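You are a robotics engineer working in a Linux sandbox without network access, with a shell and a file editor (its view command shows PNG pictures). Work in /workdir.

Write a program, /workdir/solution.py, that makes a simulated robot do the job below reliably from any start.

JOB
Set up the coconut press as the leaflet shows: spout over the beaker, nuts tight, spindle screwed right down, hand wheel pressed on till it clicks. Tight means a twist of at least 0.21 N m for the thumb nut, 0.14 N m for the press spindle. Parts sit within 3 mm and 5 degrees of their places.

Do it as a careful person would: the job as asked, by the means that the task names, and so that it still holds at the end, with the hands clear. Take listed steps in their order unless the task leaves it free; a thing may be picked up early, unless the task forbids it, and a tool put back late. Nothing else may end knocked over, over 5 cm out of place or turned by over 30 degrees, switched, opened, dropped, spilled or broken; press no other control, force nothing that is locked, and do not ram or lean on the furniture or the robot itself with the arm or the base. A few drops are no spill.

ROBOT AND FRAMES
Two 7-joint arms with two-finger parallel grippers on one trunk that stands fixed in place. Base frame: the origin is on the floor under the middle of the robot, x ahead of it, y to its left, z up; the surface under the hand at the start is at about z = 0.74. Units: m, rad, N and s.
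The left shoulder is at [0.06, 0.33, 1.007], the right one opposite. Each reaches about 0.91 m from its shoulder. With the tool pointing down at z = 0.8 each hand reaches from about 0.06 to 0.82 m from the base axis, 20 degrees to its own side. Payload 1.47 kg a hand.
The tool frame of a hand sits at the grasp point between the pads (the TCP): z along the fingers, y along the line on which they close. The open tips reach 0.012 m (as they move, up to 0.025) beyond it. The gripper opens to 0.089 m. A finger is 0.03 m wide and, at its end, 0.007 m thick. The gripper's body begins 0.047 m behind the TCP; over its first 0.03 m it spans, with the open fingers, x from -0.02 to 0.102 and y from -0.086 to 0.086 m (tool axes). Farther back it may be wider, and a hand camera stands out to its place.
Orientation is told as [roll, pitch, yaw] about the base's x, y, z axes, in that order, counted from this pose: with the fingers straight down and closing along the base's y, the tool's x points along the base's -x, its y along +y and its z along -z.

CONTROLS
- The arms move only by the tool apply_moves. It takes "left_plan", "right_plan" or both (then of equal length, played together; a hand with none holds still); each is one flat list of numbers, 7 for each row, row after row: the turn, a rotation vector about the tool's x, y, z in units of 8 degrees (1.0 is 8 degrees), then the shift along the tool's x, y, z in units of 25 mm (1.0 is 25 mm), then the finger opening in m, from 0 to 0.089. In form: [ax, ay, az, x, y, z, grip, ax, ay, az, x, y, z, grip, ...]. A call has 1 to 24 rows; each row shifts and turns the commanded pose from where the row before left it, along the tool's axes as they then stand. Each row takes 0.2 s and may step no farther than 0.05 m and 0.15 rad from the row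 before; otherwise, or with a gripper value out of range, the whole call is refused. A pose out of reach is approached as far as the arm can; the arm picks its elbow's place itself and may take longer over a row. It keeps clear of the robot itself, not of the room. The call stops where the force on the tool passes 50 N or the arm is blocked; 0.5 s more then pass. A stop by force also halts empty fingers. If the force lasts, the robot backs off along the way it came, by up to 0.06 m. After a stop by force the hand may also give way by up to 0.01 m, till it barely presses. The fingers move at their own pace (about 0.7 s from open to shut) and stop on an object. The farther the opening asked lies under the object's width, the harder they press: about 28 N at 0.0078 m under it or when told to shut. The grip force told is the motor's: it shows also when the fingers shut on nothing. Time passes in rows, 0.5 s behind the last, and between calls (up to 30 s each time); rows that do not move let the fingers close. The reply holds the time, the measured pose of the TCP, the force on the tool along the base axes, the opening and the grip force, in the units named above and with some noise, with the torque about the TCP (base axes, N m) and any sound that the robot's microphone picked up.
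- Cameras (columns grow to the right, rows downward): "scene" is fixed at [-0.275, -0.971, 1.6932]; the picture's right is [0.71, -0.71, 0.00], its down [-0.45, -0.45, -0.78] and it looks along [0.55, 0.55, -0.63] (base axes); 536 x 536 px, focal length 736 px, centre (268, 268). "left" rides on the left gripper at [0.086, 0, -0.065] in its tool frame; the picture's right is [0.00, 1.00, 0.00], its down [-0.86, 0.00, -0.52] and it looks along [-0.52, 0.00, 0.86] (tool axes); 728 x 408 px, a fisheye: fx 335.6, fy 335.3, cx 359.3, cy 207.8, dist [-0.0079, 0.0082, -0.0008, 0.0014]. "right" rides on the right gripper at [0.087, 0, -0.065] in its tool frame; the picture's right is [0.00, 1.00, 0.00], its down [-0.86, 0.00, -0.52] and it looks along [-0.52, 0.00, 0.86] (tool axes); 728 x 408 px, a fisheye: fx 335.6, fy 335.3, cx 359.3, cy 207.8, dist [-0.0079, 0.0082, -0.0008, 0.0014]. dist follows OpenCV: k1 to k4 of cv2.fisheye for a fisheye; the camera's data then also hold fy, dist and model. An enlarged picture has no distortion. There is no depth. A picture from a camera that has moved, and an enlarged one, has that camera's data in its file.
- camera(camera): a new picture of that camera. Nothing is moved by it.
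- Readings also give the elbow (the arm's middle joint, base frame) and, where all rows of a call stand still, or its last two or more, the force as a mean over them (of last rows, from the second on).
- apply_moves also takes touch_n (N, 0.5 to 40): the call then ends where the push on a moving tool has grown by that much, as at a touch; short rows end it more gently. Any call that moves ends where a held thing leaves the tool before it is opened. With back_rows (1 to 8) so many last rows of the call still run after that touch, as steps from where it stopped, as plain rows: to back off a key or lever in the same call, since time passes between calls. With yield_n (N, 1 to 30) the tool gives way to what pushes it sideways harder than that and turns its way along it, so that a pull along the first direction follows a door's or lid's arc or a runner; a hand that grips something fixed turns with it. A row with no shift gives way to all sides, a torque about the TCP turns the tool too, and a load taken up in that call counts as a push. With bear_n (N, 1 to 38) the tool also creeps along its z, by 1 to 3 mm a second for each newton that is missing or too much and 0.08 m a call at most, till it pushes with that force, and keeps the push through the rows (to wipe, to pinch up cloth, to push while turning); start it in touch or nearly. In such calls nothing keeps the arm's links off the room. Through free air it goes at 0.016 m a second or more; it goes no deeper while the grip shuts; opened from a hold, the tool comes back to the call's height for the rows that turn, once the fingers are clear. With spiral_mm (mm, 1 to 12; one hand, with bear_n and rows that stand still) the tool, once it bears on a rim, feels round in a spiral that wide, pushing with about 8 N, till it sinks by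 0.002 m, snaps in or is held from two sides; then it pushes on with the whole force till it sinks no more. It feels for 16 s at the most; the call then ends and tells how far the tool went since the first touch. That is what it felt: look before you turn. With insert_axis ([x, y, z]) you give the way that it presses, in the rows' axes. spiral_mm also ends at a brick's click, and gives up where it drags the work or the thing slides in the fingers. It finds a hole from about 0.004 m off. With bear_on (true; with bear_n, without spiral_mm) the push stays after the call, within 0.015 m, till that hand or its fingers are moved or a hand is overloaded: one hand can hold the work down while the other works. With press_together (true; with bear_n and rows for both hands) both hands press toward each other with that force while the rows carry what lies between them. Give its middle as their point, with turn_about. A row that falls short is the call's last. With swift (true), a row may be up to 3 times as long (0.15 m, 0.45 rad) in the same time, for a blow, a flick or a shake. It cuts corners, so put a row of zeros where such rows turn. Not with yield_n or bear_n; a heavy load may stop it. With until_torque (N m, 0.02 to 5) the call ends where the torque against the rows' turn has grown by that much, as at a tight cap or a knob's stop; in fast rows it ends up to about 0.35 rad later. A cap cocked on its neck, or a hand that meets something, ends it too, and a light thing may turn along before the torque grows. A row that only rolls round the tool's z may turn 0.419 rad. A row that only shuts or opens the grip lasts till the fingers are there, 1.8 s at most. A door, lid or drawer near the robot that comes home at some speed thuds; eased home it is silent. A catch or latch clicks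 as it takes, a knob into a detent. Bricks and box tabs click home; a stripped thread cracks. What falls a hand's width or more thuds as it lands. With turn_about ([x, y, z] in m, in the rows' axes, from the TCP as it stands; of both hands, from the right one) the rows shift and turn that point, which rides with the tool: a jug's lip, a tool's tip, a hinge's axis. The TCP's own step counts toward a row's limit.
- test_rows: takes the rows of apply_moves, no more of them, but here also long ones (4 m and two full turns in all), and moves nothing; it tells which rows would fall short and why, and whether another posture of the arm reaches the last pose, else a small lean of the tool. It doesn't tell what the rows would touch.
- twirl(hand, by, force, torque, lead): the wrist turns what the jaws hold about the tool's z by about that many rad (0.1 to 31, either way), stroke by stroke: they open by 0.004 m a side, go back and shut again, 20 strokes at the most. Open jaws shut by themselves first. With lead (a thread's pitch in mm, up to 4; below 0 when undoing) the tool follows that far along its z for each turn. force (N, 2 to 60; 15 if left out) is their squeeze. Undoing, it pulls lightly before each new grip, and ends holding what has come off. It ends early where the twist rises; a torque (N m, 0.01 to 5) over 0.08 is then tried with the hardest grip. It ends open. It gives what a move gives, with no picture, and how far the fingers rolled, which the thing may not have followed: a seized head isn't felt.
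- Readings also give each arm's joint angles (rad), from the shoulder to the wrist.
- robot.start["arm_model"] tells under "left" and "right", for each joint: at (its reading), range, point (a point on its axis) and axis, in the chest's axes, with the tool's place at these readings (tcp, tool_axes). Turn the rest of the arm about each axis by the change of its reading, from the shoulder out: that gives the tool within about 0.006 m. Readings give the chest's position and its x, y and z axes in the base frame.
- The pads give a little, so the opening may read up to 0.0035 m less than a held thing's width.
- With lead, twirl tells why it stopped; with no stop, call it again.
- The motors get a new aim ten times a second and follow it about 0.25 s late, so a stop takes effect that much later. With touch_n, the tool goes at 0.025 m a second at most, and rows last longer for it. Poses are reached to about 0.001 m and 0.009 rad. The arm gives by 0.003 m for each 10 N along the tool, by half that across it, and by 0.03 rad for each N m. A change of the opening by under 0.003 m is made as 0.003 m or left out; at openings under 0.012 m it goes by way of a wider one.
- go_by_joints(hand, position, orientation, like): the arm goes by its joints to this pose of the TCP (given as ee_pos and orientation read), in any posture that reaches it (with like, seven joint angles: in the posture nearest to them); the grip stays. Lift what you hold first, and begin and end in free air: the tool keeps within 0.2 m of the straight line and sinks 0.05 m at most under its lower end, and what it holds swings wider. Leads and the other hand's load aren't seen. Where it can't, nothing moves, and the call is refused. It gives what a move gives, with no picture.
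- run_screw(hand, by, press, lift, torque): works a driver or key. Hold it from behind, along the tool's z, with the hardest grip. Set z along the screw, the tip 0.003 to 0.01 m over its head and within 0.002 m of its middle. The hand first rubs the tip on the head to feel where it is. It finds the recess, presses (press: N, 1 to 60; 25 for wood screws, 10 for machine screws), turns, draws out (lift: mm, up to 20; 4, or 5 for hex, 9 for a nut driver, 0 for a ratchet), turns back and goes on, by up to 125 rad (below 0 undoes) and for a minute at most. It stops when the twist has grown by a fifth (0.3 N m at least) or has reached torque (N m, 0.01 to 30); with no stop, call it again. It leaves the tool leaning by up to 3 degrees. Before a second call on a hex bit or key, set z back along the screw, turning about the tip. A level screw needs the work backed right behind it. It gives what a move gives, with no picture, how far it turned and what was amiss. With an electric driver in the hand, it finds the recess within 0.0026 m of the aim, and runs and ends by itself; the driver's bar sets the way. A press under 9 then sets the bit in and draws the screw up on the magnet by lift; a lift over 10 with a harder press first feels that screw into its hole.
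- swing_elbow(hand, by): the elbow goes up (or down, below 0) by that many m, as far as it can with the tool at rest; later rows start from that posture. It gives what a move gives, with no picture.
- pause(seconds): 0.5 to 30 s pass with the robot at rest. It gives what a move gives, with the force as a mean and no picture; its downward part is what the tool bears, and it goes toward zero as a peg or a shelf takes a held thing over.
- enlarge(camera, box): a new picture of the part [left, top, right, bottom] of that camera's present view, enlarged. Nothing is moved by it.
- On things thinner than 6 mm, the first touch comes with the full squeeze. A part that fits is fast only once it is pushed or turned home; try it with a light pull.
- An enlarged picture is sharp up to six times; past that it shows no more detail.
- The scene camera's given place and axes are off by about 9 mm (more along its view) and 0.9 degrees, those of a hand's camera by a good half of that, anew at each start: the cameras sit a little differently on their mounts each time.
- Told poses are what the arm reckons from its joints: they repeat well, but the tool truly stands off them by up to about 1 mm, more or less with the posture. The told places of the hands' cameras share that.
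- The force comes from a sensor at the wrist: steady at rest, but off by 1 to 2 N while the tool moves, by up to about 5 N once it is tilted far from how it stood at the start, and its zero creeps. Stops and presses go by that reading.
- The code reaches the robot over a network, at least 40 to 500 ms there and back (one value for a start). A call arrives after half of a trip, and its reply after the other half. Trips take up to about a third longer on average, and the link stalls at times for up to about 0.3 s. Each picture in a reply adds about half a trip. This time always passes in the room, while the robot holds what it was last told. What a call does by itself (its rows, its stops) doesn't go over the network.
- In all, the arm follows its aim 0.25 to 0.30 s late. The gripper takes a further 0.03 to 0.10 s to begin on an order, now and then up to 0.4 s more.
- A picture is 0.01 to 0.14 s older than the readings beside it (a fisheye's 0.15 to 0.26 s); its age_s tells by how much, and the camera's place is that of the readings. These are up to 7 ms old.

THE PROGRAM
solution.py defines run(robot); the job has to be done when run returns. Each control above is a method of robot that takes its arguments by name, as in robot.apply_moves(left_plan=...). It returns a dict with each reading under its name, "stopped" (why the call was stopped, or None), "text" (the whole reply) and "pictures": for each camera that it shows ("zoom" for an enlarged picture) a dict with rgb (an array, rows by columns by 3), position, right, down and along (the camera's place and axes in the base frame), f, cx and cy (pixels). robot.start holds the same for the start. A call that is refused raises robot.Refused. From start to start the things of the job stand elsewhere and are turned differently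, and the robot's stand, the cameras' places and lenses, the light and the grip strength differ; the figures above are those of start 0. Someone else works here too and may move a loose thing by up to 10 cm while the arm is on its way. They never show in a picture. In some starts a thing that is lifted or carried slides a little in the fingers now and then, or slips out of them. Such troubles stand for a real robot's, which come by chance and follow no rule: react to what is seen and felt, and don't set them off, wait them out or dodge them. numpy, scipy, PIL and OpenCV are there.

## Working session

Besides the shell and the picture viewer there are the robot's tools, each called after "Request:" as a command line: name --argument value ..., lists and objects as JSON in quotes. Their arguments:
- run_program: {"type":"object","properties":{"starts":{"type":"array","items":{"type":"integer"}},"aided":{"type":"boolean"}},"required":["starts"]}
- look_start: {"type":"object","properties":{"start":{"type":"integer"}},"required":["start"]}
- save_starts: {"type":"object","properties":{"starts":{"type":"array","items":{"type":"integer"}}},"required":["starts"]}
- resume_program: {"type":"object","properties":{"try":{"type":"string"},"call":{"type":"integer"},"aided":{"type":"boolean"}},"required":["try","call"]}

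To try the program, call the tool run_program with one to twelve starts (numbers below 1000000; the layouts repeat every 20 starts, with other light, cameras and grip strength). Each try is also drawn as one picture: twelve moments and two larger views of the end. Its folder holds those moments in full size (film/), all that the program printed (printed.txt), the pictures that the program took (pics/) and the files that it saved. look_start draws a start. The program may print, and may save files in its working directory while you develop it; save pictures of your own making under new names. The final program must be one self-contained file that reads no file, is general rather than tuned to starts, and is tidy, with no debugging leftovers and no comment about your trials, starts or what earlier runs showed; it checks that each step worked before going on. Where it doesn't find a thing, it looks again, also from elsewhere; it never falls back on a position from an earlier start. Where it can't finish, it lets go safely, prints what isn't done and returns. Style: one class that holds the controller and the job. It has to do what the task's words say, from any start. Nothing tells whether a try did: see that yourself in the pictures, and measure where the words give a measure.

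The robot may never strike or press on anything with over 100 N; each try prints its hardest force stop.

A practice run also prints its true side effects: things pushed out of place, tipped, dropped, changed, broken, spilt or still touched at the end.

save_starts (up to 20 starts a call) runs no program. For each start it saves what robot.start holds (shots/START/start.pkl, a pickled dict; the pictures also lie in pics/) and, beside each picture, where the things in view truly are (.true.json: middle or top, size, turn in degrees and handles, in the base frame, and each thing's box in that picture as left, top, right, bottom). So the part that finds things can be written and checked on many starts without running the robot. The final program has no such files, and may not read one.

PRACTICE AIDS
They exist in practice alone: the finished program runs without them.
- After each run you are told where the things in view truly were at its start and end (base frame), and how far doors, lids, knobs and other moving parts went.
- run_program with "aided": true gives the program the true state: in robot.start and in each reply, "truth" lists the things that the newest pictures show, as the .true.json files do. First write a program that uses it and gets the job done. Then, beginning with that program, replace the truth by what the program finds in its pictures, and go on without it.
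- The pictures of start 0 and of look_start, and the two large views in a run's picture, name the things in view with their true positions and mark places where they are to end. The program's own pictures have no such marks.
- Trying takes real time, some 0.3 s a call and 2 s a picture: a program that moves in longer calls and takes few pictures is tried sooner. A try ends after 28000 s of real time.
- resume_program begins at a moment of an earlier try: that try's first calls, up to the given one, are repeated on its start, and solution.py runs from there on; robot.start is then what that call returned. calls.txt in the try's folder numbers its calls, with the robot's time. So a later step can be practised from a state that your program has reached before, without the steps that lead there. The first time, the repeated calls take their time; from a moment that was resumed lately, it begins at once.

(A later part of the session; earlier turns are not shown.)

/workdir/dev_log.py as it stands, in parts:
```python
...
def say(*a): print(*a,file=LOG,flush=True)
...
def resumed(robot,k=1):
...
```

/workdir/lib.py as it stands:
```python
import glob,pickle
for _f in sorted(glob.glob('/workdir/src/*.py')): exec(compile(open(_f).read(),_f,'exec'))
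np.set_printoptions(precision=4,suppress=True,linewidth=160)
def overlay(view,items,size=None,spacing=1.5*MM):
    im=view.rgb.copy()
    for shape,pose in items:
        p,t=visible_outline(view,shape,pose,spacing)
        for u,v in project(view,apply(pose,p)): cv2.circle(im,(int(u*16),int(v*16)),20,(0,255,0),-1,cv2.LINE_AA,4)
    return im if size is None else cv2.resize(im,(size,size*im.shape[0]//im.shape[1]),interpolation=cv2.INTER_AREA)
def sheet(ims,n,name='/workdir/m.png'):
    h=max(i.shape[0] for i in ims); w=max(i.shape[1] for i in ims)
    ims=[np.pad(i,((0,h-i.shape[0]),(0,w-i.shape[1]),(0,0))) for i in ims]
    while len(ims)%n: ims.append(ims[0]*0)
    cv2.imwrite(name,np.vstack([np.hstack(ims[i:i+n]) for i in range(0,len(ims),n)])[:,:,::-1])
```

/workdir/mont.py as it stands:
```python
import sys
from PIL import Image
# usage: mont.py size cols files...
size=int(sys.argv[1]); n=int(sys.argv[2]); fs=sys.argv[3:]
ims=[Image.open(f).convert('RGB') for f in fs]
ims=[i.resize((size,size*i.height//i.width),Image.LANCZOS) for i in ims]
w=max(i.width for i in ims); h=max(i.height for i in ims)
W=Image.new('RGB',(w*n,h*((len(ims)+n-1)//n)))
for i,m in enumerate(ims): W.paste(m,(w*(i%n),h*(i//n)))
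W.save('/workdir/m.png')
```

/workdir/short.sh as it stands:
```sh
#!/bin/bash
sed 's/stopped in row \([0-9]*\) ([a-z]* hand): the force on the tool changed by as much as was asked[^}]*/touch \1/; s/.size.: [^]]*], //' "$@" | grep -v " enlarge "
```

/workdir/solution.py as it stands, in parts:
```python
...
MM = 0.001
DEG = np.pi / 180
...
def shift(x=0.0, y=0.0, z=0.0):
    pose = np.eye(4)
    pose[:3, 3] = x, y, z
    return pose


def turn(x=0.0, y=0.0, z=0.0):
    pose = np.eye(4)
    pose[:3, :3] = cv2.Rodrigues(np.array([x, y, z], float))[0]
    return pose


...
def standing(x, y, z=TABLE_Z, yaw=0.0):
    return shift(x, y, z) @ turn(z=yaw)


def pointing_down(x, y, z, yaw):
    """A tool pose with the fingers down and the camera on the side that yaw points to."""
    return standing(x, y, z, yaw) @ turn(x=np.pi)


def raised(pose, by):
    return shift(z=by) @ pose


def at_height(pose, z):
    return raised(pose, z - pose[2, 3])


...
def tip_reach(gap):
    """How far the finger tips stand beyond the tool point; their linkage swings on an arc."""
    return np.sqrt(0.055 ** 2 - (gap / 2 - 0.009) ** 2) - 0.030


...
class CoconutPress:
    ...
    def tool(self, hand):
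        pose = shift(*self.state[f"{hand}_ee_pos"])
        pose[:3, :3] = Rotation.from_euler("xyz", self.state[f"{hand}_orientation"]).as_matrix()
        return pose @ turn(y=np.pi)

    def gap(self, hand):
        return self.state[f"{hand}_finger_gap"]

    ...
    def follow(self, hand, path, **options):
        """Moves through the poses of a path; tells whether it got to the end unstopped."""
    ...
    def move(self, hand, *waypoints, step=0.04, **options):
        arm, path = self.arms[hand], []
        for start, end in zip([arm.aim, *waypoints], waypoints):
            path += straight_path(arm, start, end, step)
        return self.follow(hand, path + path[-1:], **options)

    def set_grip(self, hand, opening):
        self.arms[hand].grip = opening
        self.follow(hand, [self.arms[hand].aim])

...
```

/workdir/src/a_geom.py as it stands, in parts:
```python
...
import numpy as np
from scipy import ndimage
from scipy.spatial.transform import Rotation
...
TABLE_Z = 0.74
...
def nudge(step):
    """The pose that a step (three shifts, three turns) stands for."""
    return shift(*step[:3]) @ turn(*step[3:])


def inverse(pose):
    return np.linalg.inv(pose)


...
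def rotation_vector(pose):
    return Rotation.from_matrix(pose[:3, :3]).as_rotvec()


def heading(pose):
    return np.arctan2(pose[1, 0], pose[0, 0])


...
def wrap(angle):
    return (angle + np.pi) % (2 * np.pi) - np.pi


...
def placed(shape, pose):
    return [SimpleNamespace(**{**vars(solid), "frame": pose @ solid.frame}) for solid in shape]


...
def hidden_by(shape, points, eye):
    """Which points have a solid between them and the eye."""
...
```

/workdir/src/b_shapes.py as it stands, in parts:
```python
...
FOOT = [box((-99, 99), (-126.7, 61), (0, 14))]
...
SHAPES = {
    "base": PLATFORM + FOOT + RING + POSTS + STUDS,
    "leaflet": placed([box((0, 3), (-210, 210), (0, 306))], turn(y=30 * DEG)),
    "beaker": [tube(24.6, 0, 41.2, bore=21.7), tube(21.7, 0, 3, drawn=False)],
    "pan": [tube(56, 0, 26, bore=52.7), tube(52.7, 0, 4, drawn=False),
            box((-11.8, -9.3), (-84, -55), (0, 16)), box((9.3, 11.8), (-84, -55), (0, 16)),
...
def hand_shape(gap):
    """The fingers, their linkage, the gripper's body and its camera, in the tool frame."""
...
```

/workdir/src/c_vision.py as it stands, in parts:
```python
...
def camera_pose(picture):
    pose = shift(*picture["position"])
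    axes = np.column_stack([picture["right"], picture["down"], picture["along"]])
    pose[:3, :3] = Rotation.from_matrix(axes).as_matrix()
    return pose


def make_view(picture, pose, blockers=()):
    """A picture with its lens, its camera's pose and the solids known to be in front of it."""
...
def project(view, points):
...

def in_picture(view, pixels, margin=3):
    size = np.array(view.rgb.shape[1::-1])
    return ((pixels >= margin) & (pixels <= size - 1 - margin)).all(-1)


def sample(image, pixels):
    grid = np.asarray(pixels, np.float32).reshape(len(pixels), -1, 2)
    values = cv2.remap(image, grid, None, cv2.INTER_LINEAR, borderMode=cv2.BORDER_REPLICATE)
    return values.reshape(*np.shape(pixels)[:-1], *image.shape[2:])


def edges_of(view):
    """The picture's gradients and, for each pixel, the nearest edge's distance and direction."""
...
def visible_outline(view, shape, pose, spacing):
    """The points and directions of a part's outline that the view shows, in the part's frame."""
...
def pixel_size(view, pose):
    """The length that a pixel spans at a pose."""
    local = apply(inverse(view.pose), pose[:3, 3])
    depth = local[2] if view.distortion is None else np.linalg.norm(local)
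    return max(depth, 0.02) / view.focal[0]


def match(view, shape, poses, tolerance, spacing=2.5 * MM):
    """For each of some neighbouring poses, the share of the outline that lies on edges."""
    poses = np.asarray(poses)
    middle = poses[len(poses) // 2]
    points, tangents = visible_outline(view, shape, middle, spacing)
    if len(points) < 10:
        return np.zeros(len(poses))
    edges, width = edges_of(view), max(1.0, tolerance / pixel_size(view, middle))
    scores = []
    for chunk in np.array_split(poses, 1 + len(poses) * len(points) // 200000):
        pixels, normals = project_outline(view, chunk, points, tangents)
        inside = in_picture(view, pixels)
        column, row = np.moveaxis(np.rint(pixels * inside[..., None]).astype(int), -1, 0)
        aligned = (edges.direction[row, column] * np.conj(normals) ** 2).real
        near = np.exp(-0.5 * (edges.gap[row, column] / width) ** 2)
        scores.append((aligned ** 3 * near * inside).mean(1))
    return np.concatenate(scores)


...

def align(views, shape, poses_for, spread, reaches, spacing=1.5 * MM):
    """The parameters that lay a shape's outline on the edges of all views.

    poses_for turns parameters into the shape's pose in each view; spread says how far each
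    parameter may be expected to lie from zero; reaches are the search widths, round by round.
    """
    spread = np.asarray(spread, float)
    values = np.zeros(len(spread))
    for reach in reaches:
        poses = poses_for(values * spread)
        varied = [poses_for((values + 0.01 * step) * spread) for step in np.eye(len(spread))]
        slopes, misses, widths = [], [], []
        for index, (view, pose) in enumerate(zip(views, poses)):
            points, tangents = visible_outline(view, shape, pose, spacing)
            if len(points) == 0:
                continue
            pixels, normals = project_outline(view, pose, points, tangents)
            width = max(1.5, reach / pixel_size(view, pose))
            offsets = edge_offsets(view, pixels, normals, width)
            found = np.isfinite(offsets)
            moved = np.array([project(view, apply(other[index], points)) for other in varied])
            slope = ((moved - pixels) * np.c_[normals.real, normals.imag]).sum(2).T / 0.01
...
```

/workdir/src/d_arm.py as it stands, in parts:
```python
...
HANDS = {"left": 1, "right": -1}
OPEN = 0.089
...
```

View /workdir/m.png

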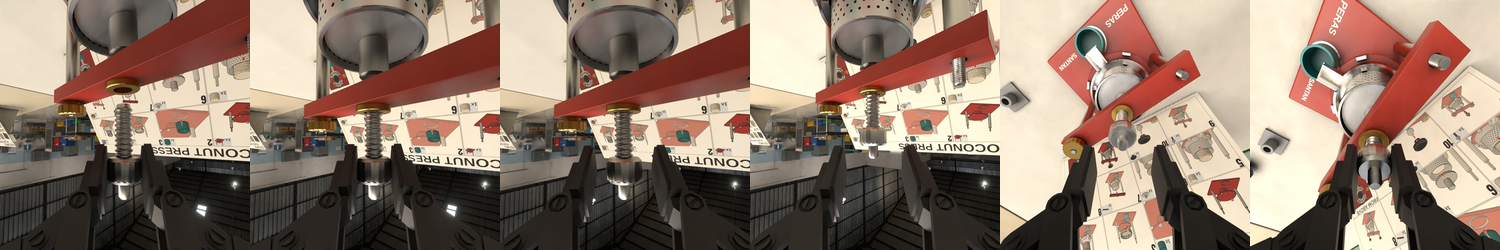

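```bash
cd /workdir && cat > dev_x2.py <<'EOF'
def run(robot):
    robot,j,pic=resumed(robot); h='right'; arm=j.arms[h]; arm.grip=0
    B=standing(.497,.0335,yaw=-84*DEG)@shift(y=.0313)
    def roll(by,step,pitch=0,**o):
        n=int(np.ceil(abs(by)/step))
        return j.follow(h,[arm.aim@turn(z=a)@shift(z=a*pitch/2/np.pi) for a in np.linspace(0,by,n+1)[1:]],**o)
    def tr(name='press spindle'):
        r=robot.enlarge(camera=h,box=[160,0,568,408])['truth']
        say('    ',[(t['name'][-7:],t['centre'],t['yaw'],t['tilt']) for t in r if any(n in t['name'] for n in('press spindle','plate','cake','wheel'))])
        return ([t['centre'] for t in r if t['name']==name]+[None])[0]
    assert .92<tr()[2]<.96
    for k in range(8):
        roll(.1,.05); 
        if k%2: tr()
    j.set_grip(h,.075); tr()
    P=pointing_down(.394,-.33,.74+.017+tip_reach(.056),0)
    j.move(h,at_height(arm.aim,1.03),at_height(P,1.03),raised(P,.05)); c=tr('hand wheel')
    P[:2,3]=c[:2]; j.move(h,raised(P,.03))
    j.move(h,P,step=.005,touch_n=5); j.set_grip(h,.04)
    j.move(h,raised(P,.06),step=.02); tr()
    Q=pointing_down(.5286,.0367,P[2,3]+.2165,0)
    j.move(h,at_height(P,1.05),at_height(Q,1.05)); j.move(h,raised(Q,.025),step=.02); tr()
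    j.move(h,raised(Q,-.004),step=.003,touch_n=4); tr()
    for f in (10,20,30):
        j.follow(h,[arm.aim]*8,bear_n=f); say(j.state['text'][-150:]); tr()
EOF
cat src/*.py dev_log.py dev_x2.py > solution.py
```

```text
(no output)
```

Request:
resume_program --try "021_start1" --call 269 --aided true

```text
start 1: the program ran to its end; ended at 544 s after 34 calls; force stops 0; side effects: press wheel is still touched; picture: runs/022_start1/film.png
truly, at the start (base frame, m): coconut press base middle [0.497, 0.034, 0.838], turned -84.0 degrees; milk beaker middle [0.295, 0.129, 0.76], turned 32.0 degrees; spout pan middle [0.477, 0.237, 0.753], turned -70.0 degrees; press basket middle [0.525, 0.417, 0.771], turned -145.0 degrees; grated coconut cake middle [0.326, 0.392, 0.768], turned -93.0 degrees; pressing plate middle [0.302, -0.145, 0.759], turned 150.0 degrees; cross bar middle [0.548, -0.291, 0.75], turned 60.0 degrees; thumb nut middle [0.332, -0.252, 0.748], turned -173.0 degrees; thumb nut middle [0.307, -0.437, 0.748], turned 38.0 degrees; press spindle middle [0.33, -0.021, 0.752], turned -116.0 degrees; hand wheel middle [0.394, -0.33, 0.756], turned -144.0 degrees; spindle holder middle [0.425, -0.21, 0.755], turned -90.0 degrees; leaflet middle [0.736, -0.035, 0.873], turned -91.0 degrees
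truly, at the end (base frame, m): coconut press base middle [0.497, 0.033, 0.838], turned -84.0 degrees; milk beaker middle [0.435, 0.027, 0.775], turned 38.0 degrees; spout pan middle [0.514, 0.035, 0.819], turned -83.0 degrees; press basket middle [0.529, 0.037, 0.841], turned -160.0 degrees; pressing plate middle [0.529, 0.038, 0.877], turned 157.0 degrees; cross bar middle [0.529, 0.037, 0.912], turned 96.0 degrees; thumb nut middle [0.536, -0.045, 0.926], turned 162.0 degrees; thumb nut middle [0.307, -0.437, 0.748], turned 38.0 degrees; press spindle middle [0.529, 0.037, 0.933], turned 140.0 degrees; hand wheel middle [0.529, 0.037, 0.973], turned -145.0 degrees; leaflet middle [0.736, -0.035, 0.873], turned -91.0 degrees; coconut dish middle [0.326, 0.392, 0.745], turned -93.0 degrees; spindle holder middle [0.425, -0.21, 0.755], turned -90.0 degrees
```

```bash
cd /workdir; ./short.sh runs/022*/log.txt | cut -c1-250; tail -3 runs/022*/calls.txt; python3 mont.py 250 6 $(ls runs/022_start1/pics/*zoom*.png | tail -6)
```

```text
left [ 360.3  520.3 1070.7]
right [528.6  36.5 966.7]
     [('g plate', [0.529, 0.038, 0.877], 157.0, 0), ('spindle', [0.529, 0.037, 0.933], 155.0, 0), ('d wheel', [0.394, -0.33, 0.756], -144.0, 0)]
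#3 t504/289 apply r  p [528.6  36.5 226.7] o [0.002, -0.002, -0.988] F [0.0, -0.4, 0.4] M [0.04, -0.06, 0.23] g 26.6 28.5 
#4 t505/293 apply r  p [528.6  36.5 226.6] o [0.002, -0.002, -1.089] F [-0.5, -0.4, 0.4] M [0.05, -0.1, 0.25] g 26.6 27.3 
     [('g plate', [0.529, 0.038, 0.877], 157.0, 0), ('spindle', [0.529, 0.037, 0.933], 144.0, 0), ('d wheel', [0.394, -0.33, 0.756], -144.0, 0)]
#6 t506/299 apply r  p [528.4  36.8 226.6] o [0.002, -0.001, -1.185] F [0.1, -0.4, 0.3] M [0.07, -0.06, 0.37] g 26.6 27.6 
#7 t508/303 apply r  p [528.5  36.6 226.6] o [0.0, 0.0, -1.29] F [-0.8, 0.8, 0.3] M [0.09, -0.03, 0.26] g 26.6 28.4 
     [('g plate', [0.529, 0.038, 0.877], 157.0, 0), ('spindle', [0.529, 0.037, 0.933], 140.0, 0), ('d wheel', [0.394, -0.33, 0.756], -144.0, 0)]
#9 t509/308 apply r  p [528.7  35.8 226.3] o [-0.002, -0.002, -1.393] F [-1.1, -0.9, 0.6] M [0.05, -0.09, 0.15] g 26.3 28.1 
#10 t510/312 apply r  p [528.5  36.6 226.4] o [-0.001, -0.001, -1.482] F [0.2, -0.4, 0.4] M [0.05, -0.06, 0.36] g 25.9 27.8 
     [('g plate', [0.529, 0.038, 0.877], 157.0, 0), ('spindle', [0.529, 0.037, 0.933], 140.0, 0), ('d wheel', [0.394, -0.33, 0.756], -144.0, 0)]
#12 t512/317 apply r  p [528.5  36.8 226.4] o [0.0, -0.002, -1.578] F [0.0, -0.2, 0.5] M [0.07, -0.07, 0.48] g 26.3 27.9 
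#13 t513/320 apply r  p [528.6  36.8 226.3] o [0.0, -0.002, -1.683] F [-0.9, 0.4, 0.3] M [0.09, -0.03, 0.37] g 26.6 27.9 
     [('g plate', [0.529, 0.038, 0.877], 157.0, 0), ('spindle', [0.529, 0.037, 0.933], 140.0, 0), ('d wheel', [0.394, -0.33, 0.756], -144.0, 0)]
#15 t514/327 apply r  p [528.9  36.8 226.2] o [0.0, -0.002, -1.696] F [-0.1, -0.6, 0.1] M [0.1, -0.03, 0.02] g 74.4 0.0 
     [('g plate', [0.529, 0.038, 0.877], 157.0, 0), ('spindle', [0.529, 0.037, 0.933], 140.0, 0), ('d wheel', [0.394, -0.33, 0.756], -144.0, 0)]
#17 t520/334 apply r  p [ 391.5 -329.    88.3] o [-0.002, 0.0, 3.14] F [-0.3, -0.4, 0.2] M [0.07, -0.06, 0.0] g 74.4 0.0 
     [('g plate', [0.529, 0.038, 0.877], 157.0, 0), ('spindle', [0.529, 0.037, 0.933], 140.0, 0), ('d wheel', [0.394, -0.33, 0.756], -144.0, 0)]
#19 t522/337 apply r  p [ 393.6 -329.9   68.6] o [-0.002, 0.0, 3.14] F [-0.2, -0.3, 0.2] M [0.07, -0.04, 0.0] g 74.4 0.1 
#20 t524/340 apply r {'touch_n': 5} p [ 393.5 -329.7   38.7] o [-0.002, 0.0, 3.14] F [-0.2, -0.2, 0.1] M [0.04, -0.04, 0.0] g 74.4 0.0 
#21 t525/342 apply r  p [ 393.6 -329.7   38.9] o [-0.002, 0.002, 3.14] F [-0.1, 0.0, 0.4] M [0.05, -0.05, 0.01] g 55.1 27.7 
#22 t526/344 apply r  p [ 393.3 -329.7   98.6] o [-0.002, 0.0, 3.14] F [-0.2, -0.5, -0.3] M [0.08, -0.05, 0.01] g 55.1 28.4 
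     [('g plate', [0.529, 0.038, 0.877], 157.0, 0), ('spindle', [0.529, 0.037, 0.933], 140.0, 0), ('d wheel', [0.394, -0.33, 0.816], -145.0, 0)]
#24 t531/353 apply r  p [528.8  37.6 309.9] o [0.0, 0.0, -3.14] F [-0.4, -0.2, -0.4] M [0.04, -0.07, 0.0] g 55.1 27.8 
#25 t532/355 apply r  p [529.2  36.2 279.9] o [0.0, 0.0, -3.14] F [-0.4, -0.4, -0.2] M [0.08, -0.06, 0.0] g 55.1 28.0 
     [('g plate', [0.529, 0.038, 0.877], 157.0, 0), ('spindle', [0.529, 0.037, 0.933], 140.0, 0), ('d wheel', [0.529, 0.036, 0.997], -144.0, 0)]
#27 t536/363 apply r {'touch_n': 4} p [529.3  36.6 256.7] o [0.0, 0.0, -3.14] F [-0.6, -0.4, 1.0] M [0.05, -0.07, 0.0] g 55.1 27.8 {'stopped': "touch 10}
     [('g plate', [0.529, 0.038, 0.877], 157.0, 0), ('spindle', [0.529, 0.037, 0.933], 140.0, 0), ('d wheel', [0.529, 0.037, 0.974], -144.0, 0)]
#29 t538/371 apply r {'bear_n': 10} p [529.2  36.9 256.5] o [-0.002, 0.005, -3.14] F [-3.0, -3.0, 10.3] M [0.03, -0.01, 0.01] g 55.1 28.0 
 the tool's z of: [2.443, -4.189]
chest position: [-0.0004, 0.0, 1.0071]
chest axes: [[1.0, 0.0, 0.0002], [0.0, 1.0, 0.0001], [-0.0002, -0.0001, 1.0]]
     [('g plate', [0.529, 0.038, 0.877], 157.0, 0), ('spindle', [0.529, 0.037, 0.933], 140.0, 0), ('d wheel', [0.529, 0.037, 0.974], -144.0, 0)]
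#31 t541/381 apply r {'bear_n': 20} p [529.2  36.9 256.4] o [-0.002, 0.007, -3.14] F [-5.5, -5.3, 19.8] M [-0.12, 0.15, 0.0] g 55.1 28.1 
 tool's z of: [2.443, -4.189]
chest position: [-0.0006, -0.0001, 1.0071]
chest axes: [[1.0, 0.0, 0.0005], [0.0, 1.0, 0.0002], [-0.0005, -0.0002, 1.0]]
     [('g plate', [0.529, 0.038, 0.877], 157.0, 0), ('spindle', [0.529, 0.037, 0.933], 140.0, 0), ('d wheel', [0.529, 0.037, 0.974], -145.0, 0)]
#33 t543/391 apply r {'bear_n': 30} p [528.6  36.7 254.8] o [-0.002, 0.014, -3.14] F [-9.6, -8.9, 29.0] M [-0.27, 0.15, 0.03] g 55.1 27.8 {'heard': 'snap'}
: [2.443, -4.189]
chest position: [-0.0007, -0.0003, 1.0068]
chest axes: [[1.0, 0.0, 0.0008], [0.0, 1.0, 0.0003], [-0.0008, -0.0003, 1.0]]
heard: snap
     [('g plate', [0.529, 0.038, 0.877], 157.0, 0), ('spindle', [0.529, 0.037, 0.933], 140.0, 0), ('d wheel', [0.529, 0.037, 0.973], -145.0, 0)]
301 541.0 s enlarge
302 543.4 s apply_moves
303 543.6 s enlarge
```

```bash
cd /workdir && cat > dev_x2.py <<'EOF'
def run(robot):
    robot,j,pic=resumed(robot); h='left'; arm=j.arms[h]
    B=standing(.497,.034,yaw=-84*DEG)@shift(y=.0313)
    def tr(name='cake'):
        r=robot.enlarge(camera=h,box=[160,0,568,408])['truth']
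        t=[t for t in r if name in t['name']][0]; return np.array(t['centre']),t['tilt']
    P0=arm.aim; arm.grip=.07
    def grab(depth):
        c,_=tr(); P=pointing_down(c[0],c[1],.792-depth+.0225,-45*DEG); arm.grip=.07
        j.move(h,P,step=.005); j.set_grip(h,.048); return P
    for g in (52,53,53.7):
        P=grab(.008); j.set_grip(h,g*MM); j.move(h,raised(P,.012),step=.002); say('R stay',g,j.gap(h),tr()); j.move(h,P,step=.002,touch_n=2); j.set_grip(h,.07)
    for up,depth in ((.008,.008),(.008,.008),(.012,.008),(.012,.008),(.016,.012),(.016,.012),(.022,.016),(.022,.016)):
        P=grab(depth); j.move(h,raised(P,up),step=.005); a,t=tr(); j.set_grip(h,.0555); b,_=tr()
        say('R drop',up,depth,(a-j.tool(h)[:3,3])*1000,t,(b-j.tool(h)[:3,3])*1000,j.gap(h)); j.set_grip(h,.07)
    Q=shift(.0008,0)@B@pointing_down(0,0,.132+.022,45*DEG); arm.grip=.046
    j.move(h,at_height(arm.aim,1.03),at_height(Q,1.03),raised(Q,.02))
    for d in (4,8,11,14,17,20,23):
        j.move(h,raised(Q,-d*MM),step=.004,touch_n=3); j.set_grip(h,.064); say('R wedge',d,132-(j.tool(h)[2,3]-.74-tip_reach(j.gap(h)))*1000,j.gap(h),j.state['left_force']); j.set_grip(h,.046)
    j.move(h,raised(Q,.02))
EOF
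cat src/*.py dev_log.py dev_x2.py > solution.py
```

```text
(no output)
```

Request:
resume_program --try "010_start1" --call 60 --aided true

```text
start 1: the program ran to its end; ended at 233 s after 112 calls; force stops 0; side effects: none; picture: runs/023_start1/film.png
truly, at the start (base frame, m): coconut press base middle [0.497, 0.034, 0.838], turned -84.0 degrees; milk beaker middle [0.295, 0.129, 0.76], turned 32.0 degrees; spout pan middle [0.477, 0.237, 0.753], turned -70.0 degrees; press basket middle [0.525, 0.417, 0.771], turned -145.0 degrees; grated coconut cake middle [0.326, 0.392, 0.768], turned -93.0 degrees; pressing plate middle [0.302, -0.145, 0.759], turned 150.0 degrees; cross bar middle [0.548, -0.291, 0.75], turned 60.0 degrees; thumb nut middle [0.332, -0.252, 0.748], turned -173.0 degrees; thumb nut middle [0.307, -0.437, 0.748], turned 38.0 degrees; press spindle middle [0.33, -0.021, 0.752], turned -116.0 degrees; hand wheel middle [0.394, -0.33, 0.756], turned -144.0 degrees; spindle holder middle [0.425, -0.21, 0.755], turned -90.0 degrees; leaflet middle [0.736, -0.035, 0.873], turned -91.0 degrees
truly, at the end (base frame, m): coconut press base middle [0.497, 0.034, 0.838], turned -84.0 degrees; milk beaker middle [0.435, 0.028, 0.775], turned 38.0 degrees; spout pan middle [0.514, 0.036, 0.819], turned -84.0 degrees; press basket middle [0.53, 0.037, 0.841], turned -158.0 degrees; grated coconut cake middle [0.324, 0.391, 0.768], turned -96.0 degrees; pressing plate middle [0.302, -0.145, 0.759], turned 150.0 degrees; cross bar middle [0.548, -0.291, 0.75], turned 60.0 degrees; thumb nut middle [0.332, -0.252, 0.748], turned -173.0 degrees; thumb nut middle [0.307, -0.437, 0.748], turned 38.0 degrees; press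 spindle middle [0.33, -0.021, 0.752], turned -116.0 degrees; hand wheel middle [0.394, -0.33, 0.756], turned -144.0 degrees; leaflet middle [0.736, -0.035, 0.873], turned -91.0 degrees; spindle holder middle [0.425, -0.21, 0.755], turned -90.0 degrees; coconut dish middle [0.326, 0.391, 0.745], turned -93.0 degrees
```

```bash
cd /workdir; grep '^R ' runs/023*/log.txt | cut -c1-250
```

```text
R stay 52 0.0514 (array([0.33, 0.39, 0.78]), 0)
R stay 53 0.0525 (array([0.33, 0.39, 0.77]), 0)
R stay 53.7 0.0536 (array([0.33, 0.39, 0.78]), 0)
R drop 0.008 0.008 [  0.4   0.6 -39. ] 0 [ -0.6  -0.4 -46. ] 0.0551
R drop 0.008 0.008 [  0.1  -0.3 -38.8] 0 [  1.1  -0.3 -46.8] 0.0555
R drop 0.012 0.008 [ -0.3   0.7 -38.7] 0 [ -1.3  -0.3 -50.7] 0.0551
R drop 0.012 0.008 [  0.2   0.4 -38.7] 0 [  0.2   0.4 -49.7] 0.0555
R drop 0.016 0.012 [ -1.2  -0.1 -35.4] 0 [ -1.2  -0.1 -50.4] 0.0551
R drop 0.016 0.012 [  0.5  -0.2 -35.3] 1 [ -0.5  -0.2 -50.3] 0.0551
R drop 0.022 0.016 [ -0.9   0.3 -31.6] 0 [ -0.9  -0.7 -52.6] 0.0551
R drop 0.022 0.016 [  0.    0.  -31.1] 0 [  0.    0.  -38.1] 0.0555
R wedge 4 0.11963188212774867 0.0633 [-0.8, 0.3, 3.4]
R wedge 8 6.119631882127763 0.0633 [0.1, -0.5, 0.0]
R wedge 11 9.55998398718721 0.064 [0.2, -0.2, -1.6]
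R wedge 14 13.019631882127783 0.0633 [0.1, -0.2, -1.7]
R wedge 17 15.219631882127771 0.0633 [0.2, -0.1, -1.7]
R wedge 20 18.909535946869724 0.0629 [-0.1, 0.0, -1.9]
R wedge 23 21.964570880729283 0.0622 [-0.3, 0.4, -1.9]
```

```bash
cd /workdir && python3 - <<'EOF'
s=open('src/c_vision.py').read()
s=s.replace('''def in_picture(''','''def on_plane(view, pixels, z):
    """Where the rays of pixels meet a level plane, as complex numbers x + iy."""
    flat = (pixels - view.centre) / view.focal
    ahead = np.ones(len(flat))
    if view.distortion is not None:
        bent = np.linalg.norm(flat, axis=1) + 1e-9
        ahead = bent / np.tan(bent / np.polyval([*view.distortion[::-1], 1], bent ** 2))
    rays, eye = np.c_[flat, ahead] @ view.pose[:3, :3].T, view.pose[:3, 3]
    return (eye + rays * (z - eye[2]) / np.minimum(rays[:, 2:], -1e-3)) @ [1, 1j, 0]


def in_picture(''')
s=s.replace('''def match(view, shape, poses, tolerance, spacing=2.5 * MM):
    """For each of some neighbouring poses, the share of the outline that lies on edges."""
    poses = np.asarray(poses)
    middle = poses[len(poses) // 2]
    points, tangents = visible_outline(view, shape, middle, spacing)
    if len(points) < 10:
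        return np.zeros(len(poses))
    edges, width = edges_of(view), max(1.0, tolerance / pixel_size(view, middle))
    scores = []
''','''def edge_support(view, poses, points, tangents, tolerance):
    """For each pose, how many points of an outline lie on edges that run the same way."""
    edges = edges_of(view)
    width, scores = max(1.0, tolerance / pixel_size(view, poses[len(poses) // 2])), []
''')
s=s.replace('''        scores.append((aligned ** 3 * near * inside).mean(1))
    return np.concatenate(scores)
''','''        scores.append((aligned * aligned * aligned * near * inside).sum(1))
    return np.concatenate(scores)


def match(views, shape, poses, tolerance, spacing=2.5 * MM):
    """For each of some neighbouring poses, the share of the outline that lies on edges."""
    poses = np.asarray(poses)
    middle, support, total = poses[len(poses) // 2], np.zeros(len(poses)), 0.02 / spacing
    weights = np.array([pixel_size(view, middle) for view in views]) ** -4.0
    for view, weight in zip(views, weights / weights.max(initial=0)):
        points, tangents = visible_outline(view, shape, middle, spacing)
        support += weight * edge_support(view, poses, points, tangents, tolerance)
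        total += weight * len(points)
    return support / total
''')
s+='''

# -------------------------------------------------------------------------- finding parts

CELL = 0.003
GRID = np.mgrid[0.18:0.95:CELL, -0.78:0.78:CELL]
COLOURS = {"red": (2, 16, 0.38), "teal": (175, 35, 0.35), "brass": (40, 16, 0.35)}


def colour_mask(view, colour):
    hue, within, least = COLOURS[colour]
    smooth = cv2.GaussianBlur(view.rgb.astype(np.float32), (0, 0), 1.0) + 3
    hsv = cv2.cvtColor(smooth, cv2.COLOR_RGB2HSV)
    return np.float32((np.abs(wrap((hsv[..., 0] - hue) * DEG)) < within * DEG)
                      & (hsv[..., 1] > least))


def showing(views, pose):
    """The three nearest of the views that have a place in their picture."""
    views = [view for view in views if in_picture(view, project(view, pose[:3, 3]))]
    return sorted(views, key=lambda view: pixel_size(view, pose))[:3]


def table_map(views, images, height):
    """The views' images, laid on the grid at a height above the table and blended."""
    points = np.c_[GRID[0].ravel(), GRID[1].ravel(), np.full(GRID[0].size, TABLE_Z + height)]
    total, weights = 0, 0.02
    for view, image in zip(views, images):
        eye, pixels = view.pose[:3, 3], project(view, points)
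        weight = ((eye[2] - TABLE_Z) / np.linalg.norm(points - eye, axis=1)) ** 8
        seen = in_picture(view, pixels) & (weight > 0.01)
        seen[seen] = ~hidden_by(view.blockers, points[seen], eye)
        weight = (weight * seen).reshape(GRID[0].shape)
        total = total + weight * sample(image, pixels.reshape(*weight.shape, 2))
        weights = weights + weight
    return np.float32(total / weights)


def peaks_of(scores, count):
    cells = np.argwhere((scores == ndimage.maximum_filter(scores, 9)) & (scores > 1e-3))
    return sorted(map(tuple, cells), key=lambda cell: -scores[cell])[:count]


def red_slabs(views, slab, count):
    """Likely poses, but for half turns, of a part that has a red box as its biggest solid."""
    red = table_map(views, [colour_mask(view, "red") for view in views], 2 * slab.half[2])
    offsets = np.mgrid[-55:56, -55:56].transpose(1, 2, 0) @ [CELL, 1j * CELL]
    yaws, scores = np.arange(0, 180, 3) * DEG, []
    for yaw in yaws:
        local = offsets * np.exp(-1j * yaw)
        beyond = np.maximum(np.abs(local.real) - slab.half[0], np.abs(local.imag) - slab.half[1])
        inside, border = beyond < 0, (beyond > 0) & (beyond < 0.02)
        scores.append(cv2.filter2D(red, -1, inside / inside.sum() - border / border.sum(),
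                                   borderType=cv2.BORDER_CONSTANT))
    best = np.argmax(scores, 0)
    return [standing(GRID[0][cell], GRID[1][cell], yaw=yaws[best[cell]])
            for cell in peaks_of(np.max(scores, 0), count)]


def ring_centres(views, shape, height, count):
    """Likely poses of a round part: every edge votes for the centres of the rims it may be on."""
    votes = np.zeros(GRID[0].shape)
    for view in views:
        edges = edges_of(view)
        rows, columns = np.nonzero(edges.gap == 0)
        along = 1j * np.sqrt(edges.direction[rows, columns])
        pixels = np.c_[columns, rows]
        for solid in [solid for solid in shape[:2] if solid.round and solid.drawn]:
            z = TABLE_Z + height + solid.frame[2, 3] + solid.half[2] - solid.bevel / 2
            points = on_plane(view, pixels, z)
            steps = on_plane(view, pixels + np.c_[along.real, along.imag], z) - points + 1e-12
            for radius, side in itertools.product(
                    {solid.half[0] - solid.bevel / 2, solid.bore} - {0}, (1j, -1j)):
                centres = points + side * radius * steps / np.abs(steps)
                cells = np.rint((np.c_[centres.real, centres.imag] - GRID[:, 0, 0]) / CELL)
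                cells = cells[((cells >= 0) & (cells < votes.shape)).all(1)]
                np.add.at(votes, tuple(cells.astype(int).T), 1)
    around = ndimage.gaussian_filter(votes, 4)
    scores = (ndimage.gaussian_filter(votes, 0.8) - around) / np.sqrt(around + 1)
    return [standing(GRID[0][cell], GRID[1][cell], TABLE_Z + height)
            for cell in peaks_of(scores, count)]


def busy_spots(views, count):
    """Small places with much contrast in the midst of bare table."""
    contrast = [np.minimum(np.hypot(edges.gx, edges.gy).mean(2), 12) for edges in
                map(edges_of, views)]
    busy = table_map(views, contrast, 0.012)
    scores = ndimage.gaussian_filter(busy, 3) - ndimage.gaussian_filter(busy, 14)
    return [standing(GRID[0][cell], GRID[1][cell]) for cell in peaks_of(scores, count)]


def best_nearby(views, shape, guesses, span, step):
    """The best of some guesses, each tried at every step within a span around it."""
    count = round(span / step)
    offsets = np.array([shift(x * step, y * step) for x, y in
                        itertools.product(range(-count, count + 1), repeat=2)])
    poses = [offsets @ guess for guess in guesses]
    scores = [match(views, shape, some, 0.6 * step, max(step, 2.5 * MM)) for some in poses]
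    return np.concatenate(poses)[np.argmax(scores)]


def settle(views, shape, pose, spread, reach=3 * MM):
    """A pose fitted to the edges, and its score; spread is in mm and degrees, in base axes."""
    centre = shift(*(pose @ shape[0].frame)[:3, 3])
    free = np.flatnonzero(spread)

    def poses_for(values):
        step = np.zeros(6)
        step[free] = values
        return [centre @ nudge(step) @ inverse(centre) @ pose] * max(1, len(views))

    spread = (np.array(spread) * np.repeat([MM, DEG], 3))[free]
    fitted = poses_for(align(views, shape, poses_for, spread, np.geomspace(reach, 0.6 * MM, 6)))[0]
    return fitted, match(views, shape, [fitted], 0.7 * MM)[0]


def find_base(views):
    """The base's pose and score: the red foot gives its place, the edges its quarter turn."""
    found = [(None, 0)]
    for slab in red_slabs(views, FOOT[0], 1):
        guesses = [slab @ turn(z=(quarter + slight) * DEG) @ shift(y=-FOOT[0].frame[1, 3])
                   for quarter in (0, 90, 180, 270) for slight in (-3, 0, 3)]
        near = showing(views, slab)
        pose = best_nearby(near, SHAPES["base"], guesses, 12 * MM, 4 * MM)
        found.append(settle(near, SHAPES["base"], pose, (5, 5, 0, 0, 0, 3), 5 * MM))
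    return found[-1]
'''
open('src/c_vision.py','w').write(s)
EOF
cat > tv.py <<'EOF'
from lib import *
import time
def load(k):
    d=pickle.load(open(f'runs/006_start{k}/log.pkl','rb')); return d
def views_of(d,tag,corr=None,cam=None):
    return [make_view(l['pic'],camera_pose(l['pic'])@(corr[l['cam']] if corr else np.eye(4)),placed(hand_shape(OPEN)[:8],l['tool'])) for l in d['log'] if l['tag']==tag and cam in(None,l['cam'])]
def true_poses(T):
    P={}
    for t in T:
        n=t['name'].split()[-1]; x,y,z=t['centre']; a=t['yaw']*DEG
        if n=='nut': n='nut2' if 'nut1' in P else 'nut1'
        p=standing(x,y,t['foot_top_z'][0],a)
        if n=='base': p=p@shift(y=.0313)
        if n=='pan': p=p@shift(y=.015)
        if n=='leaflet': p=p@turn(z=np.pi/2)@shift(x=-.0965)
        if n=='spindle': p=standing(x,y,z,a-np.pi)@turn(y=t['tilt']*DEG)@shift(z=-.0365)
        P[n]=p
    return P
def err(p,q): return np.round(np.r_[(p-q)[:3,3]*1000,wrap(heading(p)-heading(q))/DEG],1)
K=(0,2,3,5,9,12,16,17)
if __name__=='__main__':
  C={}
  for k in K:
    d=load(k); T=true_poses(d['truth']); t=time.time()
    V=views_of(d,'survey')
    B,s=find_base(V); print(k,err(B,T['base']),round(s,2),round(time.time()-t,1))
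    C[k]={}
    for h in HANDS:
        t=time.time(); W=views_of(d,'calib',cam=h)
        def poses_for(v): return [w.pose@inverse(nudge(v[3:]))@inverse(w.pose)@B@standing(v[0],v[1],0,v[2]) for w in W]
        v=align(W,SHAPES['base'],poses_for,[.005,.005,.02]+[.004]*3+[.01]*3,np.geomspace(7*MM,.6*MM,12))
        C[k][h]=nudge(v[3:]); B2=B@standing(v[0],v[1],0,v[2])
        print('   ',h,err(B2,T['base']),np.round(v[3:]*1000,1),[round(match([w],SHAPES['base'],[B2],.7*MM)[0],2).item() for w in views_of(d,'calib',C[k],h)],round(time.time()-t,1))
  pickle.dump(C,open('corr.pkl','wb'))
EOF
python3 tv.py
```

```text
0 [ 1.4 -3.   0.  -0.4] 0.3 3.8
    left [ 0.1  0.   0.  -0.4] [ 1.7  0.3 -5.5 -5.2 -1.2 -4.6] [0.68, 0.64, 0.63, 0.59] 3.4
    right [ 0.6 -0.5  0.   0.1] [ -3.1   5.  -11.9  -1.    5.1   0. ] [0.64, 0.59, 0.62, 0.61] 3.1
2 [ 4.1 -0.4  0.  -0.4] 0.32 3.9
    left [-0.2  0.1  0.  -0.3] [1.9 2.7 7.9 9.9 3.5 2.5] [0.6, 0.63, 0.63, 0.62] 3.2
    right [ 0.3  0.6  0.  -0.6] [3.1 0.9 5.6 1.4 7.2 1.5] [0.63, 0.68, 0.62, 0.62] 3.2
3 [ 0.2 -1.5  0.  -0.2] 0.37 4.0
    left [-0.1 -0.2  0.   0.4] [-4.5  5.6  5.2 -4.1  4.   1.4] [0.65, 0.68, 0.64, 0.6] 3.1
    right [-0.5  0.2  0.   0.2] [ 4.1 -0.7  1.7 -3.9 -9.3 -4.1] [0.65, 0.69, 0.64, 0.61] 3.4
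5 [ 1.  -3.8  0.   0.3] 0.49 3.9
    left [ 0.4 -0.3  0.   0. ] [-1.7 -3.5 -1.5 -3.1  2.6 -2.1] [0.65, 0.61, 0.63, 0.66] 3.3
    right [ 1.4 -0.9  0.   0.8] [ 2.4 -2.3 -1.4 -2.   1.4 -3.1] [0.57, 0.62, 0.61, 0.61] 3.3
9 [0.8 5.2 0.  0.2] 0.45 4.1
    left [ 0.4  1.   0.  -0.2] [ -0.    1.1  -2.1 -10.3  -1.3   0.4] [0.63, 0.68, 0.6, 0.63] 3.9
    right [ 0.9  0.7  0.  -0.3] [-3.5 -4.9 -4.1  3.1  1.2  2.2] [0.55, 0.47, 0.42, 0.51] 3.5
12 [-0.3  2.2  0.  -0.3] 0.42 4.1
    left [ 0.3  0.3  0.  -0.6] [-0.6  2.8  1.2  1.1  1.1  5.3] [0.66, 0.69, 0.65, 0.58] 3.4
    right [ 0.9  0.9  0.  -0.4] [ -0.9  -1.6  -5.7  -3.8 -12.   -1.8] [0.64, 0.61, 0.65, 0.59] 3.1
16 [3.2 1.7 0.  0.4] 0.45 4.1
    left [ 0.6  0.4  0.  -0.6] [-3.5  0.5  7.   0.9  1.6  0.2] [0.65, 0.68, 0.63, 0.6] 3.6
    right [ 0.3 -0.5  0.  -0.3] [ 0.7 -4.  -3.4 -4.2  4.2 -0.1] [0.62, 0.63, 0.63, 0.61] 3.2
17 [-1.9  8.1  0.   0.1] 0.42 4.2
    left [-1.3  0.7  0.   0.9] [ 1.2  6.  -0.8  1.2  9.4  0.6] [0.63, 0.39, 0.34, 0.41] 3.4
    right [1.2 2.1 0.  0.3] [-3.7  4.3  4.4 30.7  7.7  3.4] [0.44, 0.34, 0.35, 0.32] 3.3
```

```bash
cd /workdir && cat >> src/c_vision.py <<'EOF'


def calibrate(views, base):
    """A hand camera's offset from its told pose, and the base's pose, from views all round it."""
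    spread = np.array([5 * MM, 5 * MM, 0.02, *[4 * MM] * 3, *[0.008] * 3])
    shape = SHAPES["base"]

    def poses_for(values):
        return [view.pose @ inverse(view.pose @ nudge(values[3:])) @ base
                @ standing(*values[:2], 0, values[2]) for view in views]

    def score(values):
        return np.mean([match([view], shape, [pose], 0.7 * MM)
                        for view, pose in zip(views, poses_for(values))])

    heights = [raised(base, z * MM) for z in (-10, 0, 10)]
    seen = np.array([best_nearby([view], shape, heights, 20 * MM, 2 * MM) for view in views])
    rough = least_squares(lambda values: np.r_[
        (poses_for(values * spread) - seen)[:, :3, 3].ravel() / np.tile([MM, MM, 6 * MM], len(seen)),
        values], np.zeros(9)).x * spread
    fits = [align(views, shape, poses_for, spread, np.geomspace(reach, 0.6 * MM, 8), rough)
            for reach in (2.5 * MM, 5 * MM)]
    best = max(fits, key=score)
    return nudge(best[3:]), base @ standing(*best[:2], 0, best[2]), score(best)
EOF
sed -i 's/^from scipy import ndimage/&\nfrom scipy.optimize import least_squares/' src/a_geom.py
sed -i 's/def align(views, shape, poses_for, spread, reaches, spacing=1.5 \* MM):/def align(views, shape, poses_for, spread, reaches, start=0.0):/; s/    values = np.zeros(len(spread))$/    values = start \/ spread/; s/points, tangents = visible_outline(view, shape, pose, spacing)/points, tangents = visible_outline(view, shape, pose, 2.5 * pixel_size(view, pose))/' src/c_vision.py
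cat > tv1.py <<'EOF'
from tv import *
C={}
for k in K:
    d=load(k); T=true_poses(d['truth'])
    B=shift(.004,-.006)@T['base']@turn(z=.01)
    C[k]={}
    for h in HANDS:
        t=time.time(); c,B2,s=calibrate(views_of(d,'calib',cam=h),B); C[k][h]=c
        print(k,h,err(B2,T['base']),np.round(np.r_[c[:3,3],rotation_vector(c)]*1000,1),round(s,2),round(time.time()-t,1))
pickle.dump(C,open('corr.pkl','wb'))
EOF
python3 tv1.py
```

```text
0 left [ 0.1  0.   0.  -0.4] [ 1.6  0.3 -5.4 -5.2 -0.9 -5.1] 0.63 5.2
0 right [ 0.7 -0.5  0.   0.1] [ -3.    5.  -11.9  -0.9   5.    0.2] 0.62 5.4
2 left [-0.2  0.   0.  -0.1] [1.6 2.7 7.9 9.9 4.9 0. ] 0.62 4.9
2 right [ 0.3  0.5  0.  -0.4] [ 2.8  0.9  5.6  1.5  8.2 -0.2] 0.64 4.6
3 left [-0.1 -0.2  0.   0.4] [-4.4  5.6  5.2 -4.1  3.8  1.6] 0.64 5.0
3 right [-0.4  0.1  0.   0.4] [ 3.7 -0.7  1.6 -3.8 -7.9 -6.6] 0.64 4.7
5 left [ 0.4 -0.3  0.  -0. ] [-1.7 -3.5 -1.5 -3.   2.3 -1.7] 0.64 4.7
5 right [ 1.4 -0.9  0.   0.8] [ 2.5 -2.4 -1.4 -2.   1.3 -3.1] 0.6 4.7
9 left [ 0.4  0.9  0.  -0. ] [ -0.3   1.1  -2.1 -10.2  -0.2  -1.6] 0.64 4.3
9 right [ 0.4 -0.   0.  -0.1] [-3.5 -7.5 -5.7 -2.   1.8  0.4] 0.63 4.7
12 left [ 0.2  0.3  0.  -0.4] [-1.1  2.8  1.2  1.   2.8  2.5] 0.65 4.8
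12 right [ 0.7  0.9  0.  -0.2] [ -1.4  -1.6  -5.7  -3.9 -10.1  -5. ] 0.62 4.6
16 left [ 0.6  0.4  0.  -0.6] [-3.4  0.5  7.   0.9  1.6  0.2] 0.64 4.3
16 right [ 0.3 -0.5  0.  -0.3] [ 0.8 -4.  -3.4 -4.1  3.9  0.3] 0.62 5.1
17 left [-0.3 -0.6  0.   0.6] [ 2.1  6.8  0.5 -0.7  6.6  3.3] 0.59 4.8
17 right [-0.1  0.1  0.   0.5] [ 1.1 -5.  -1.3  5.5 -5.7 -4.9] 0.63 4.7
```

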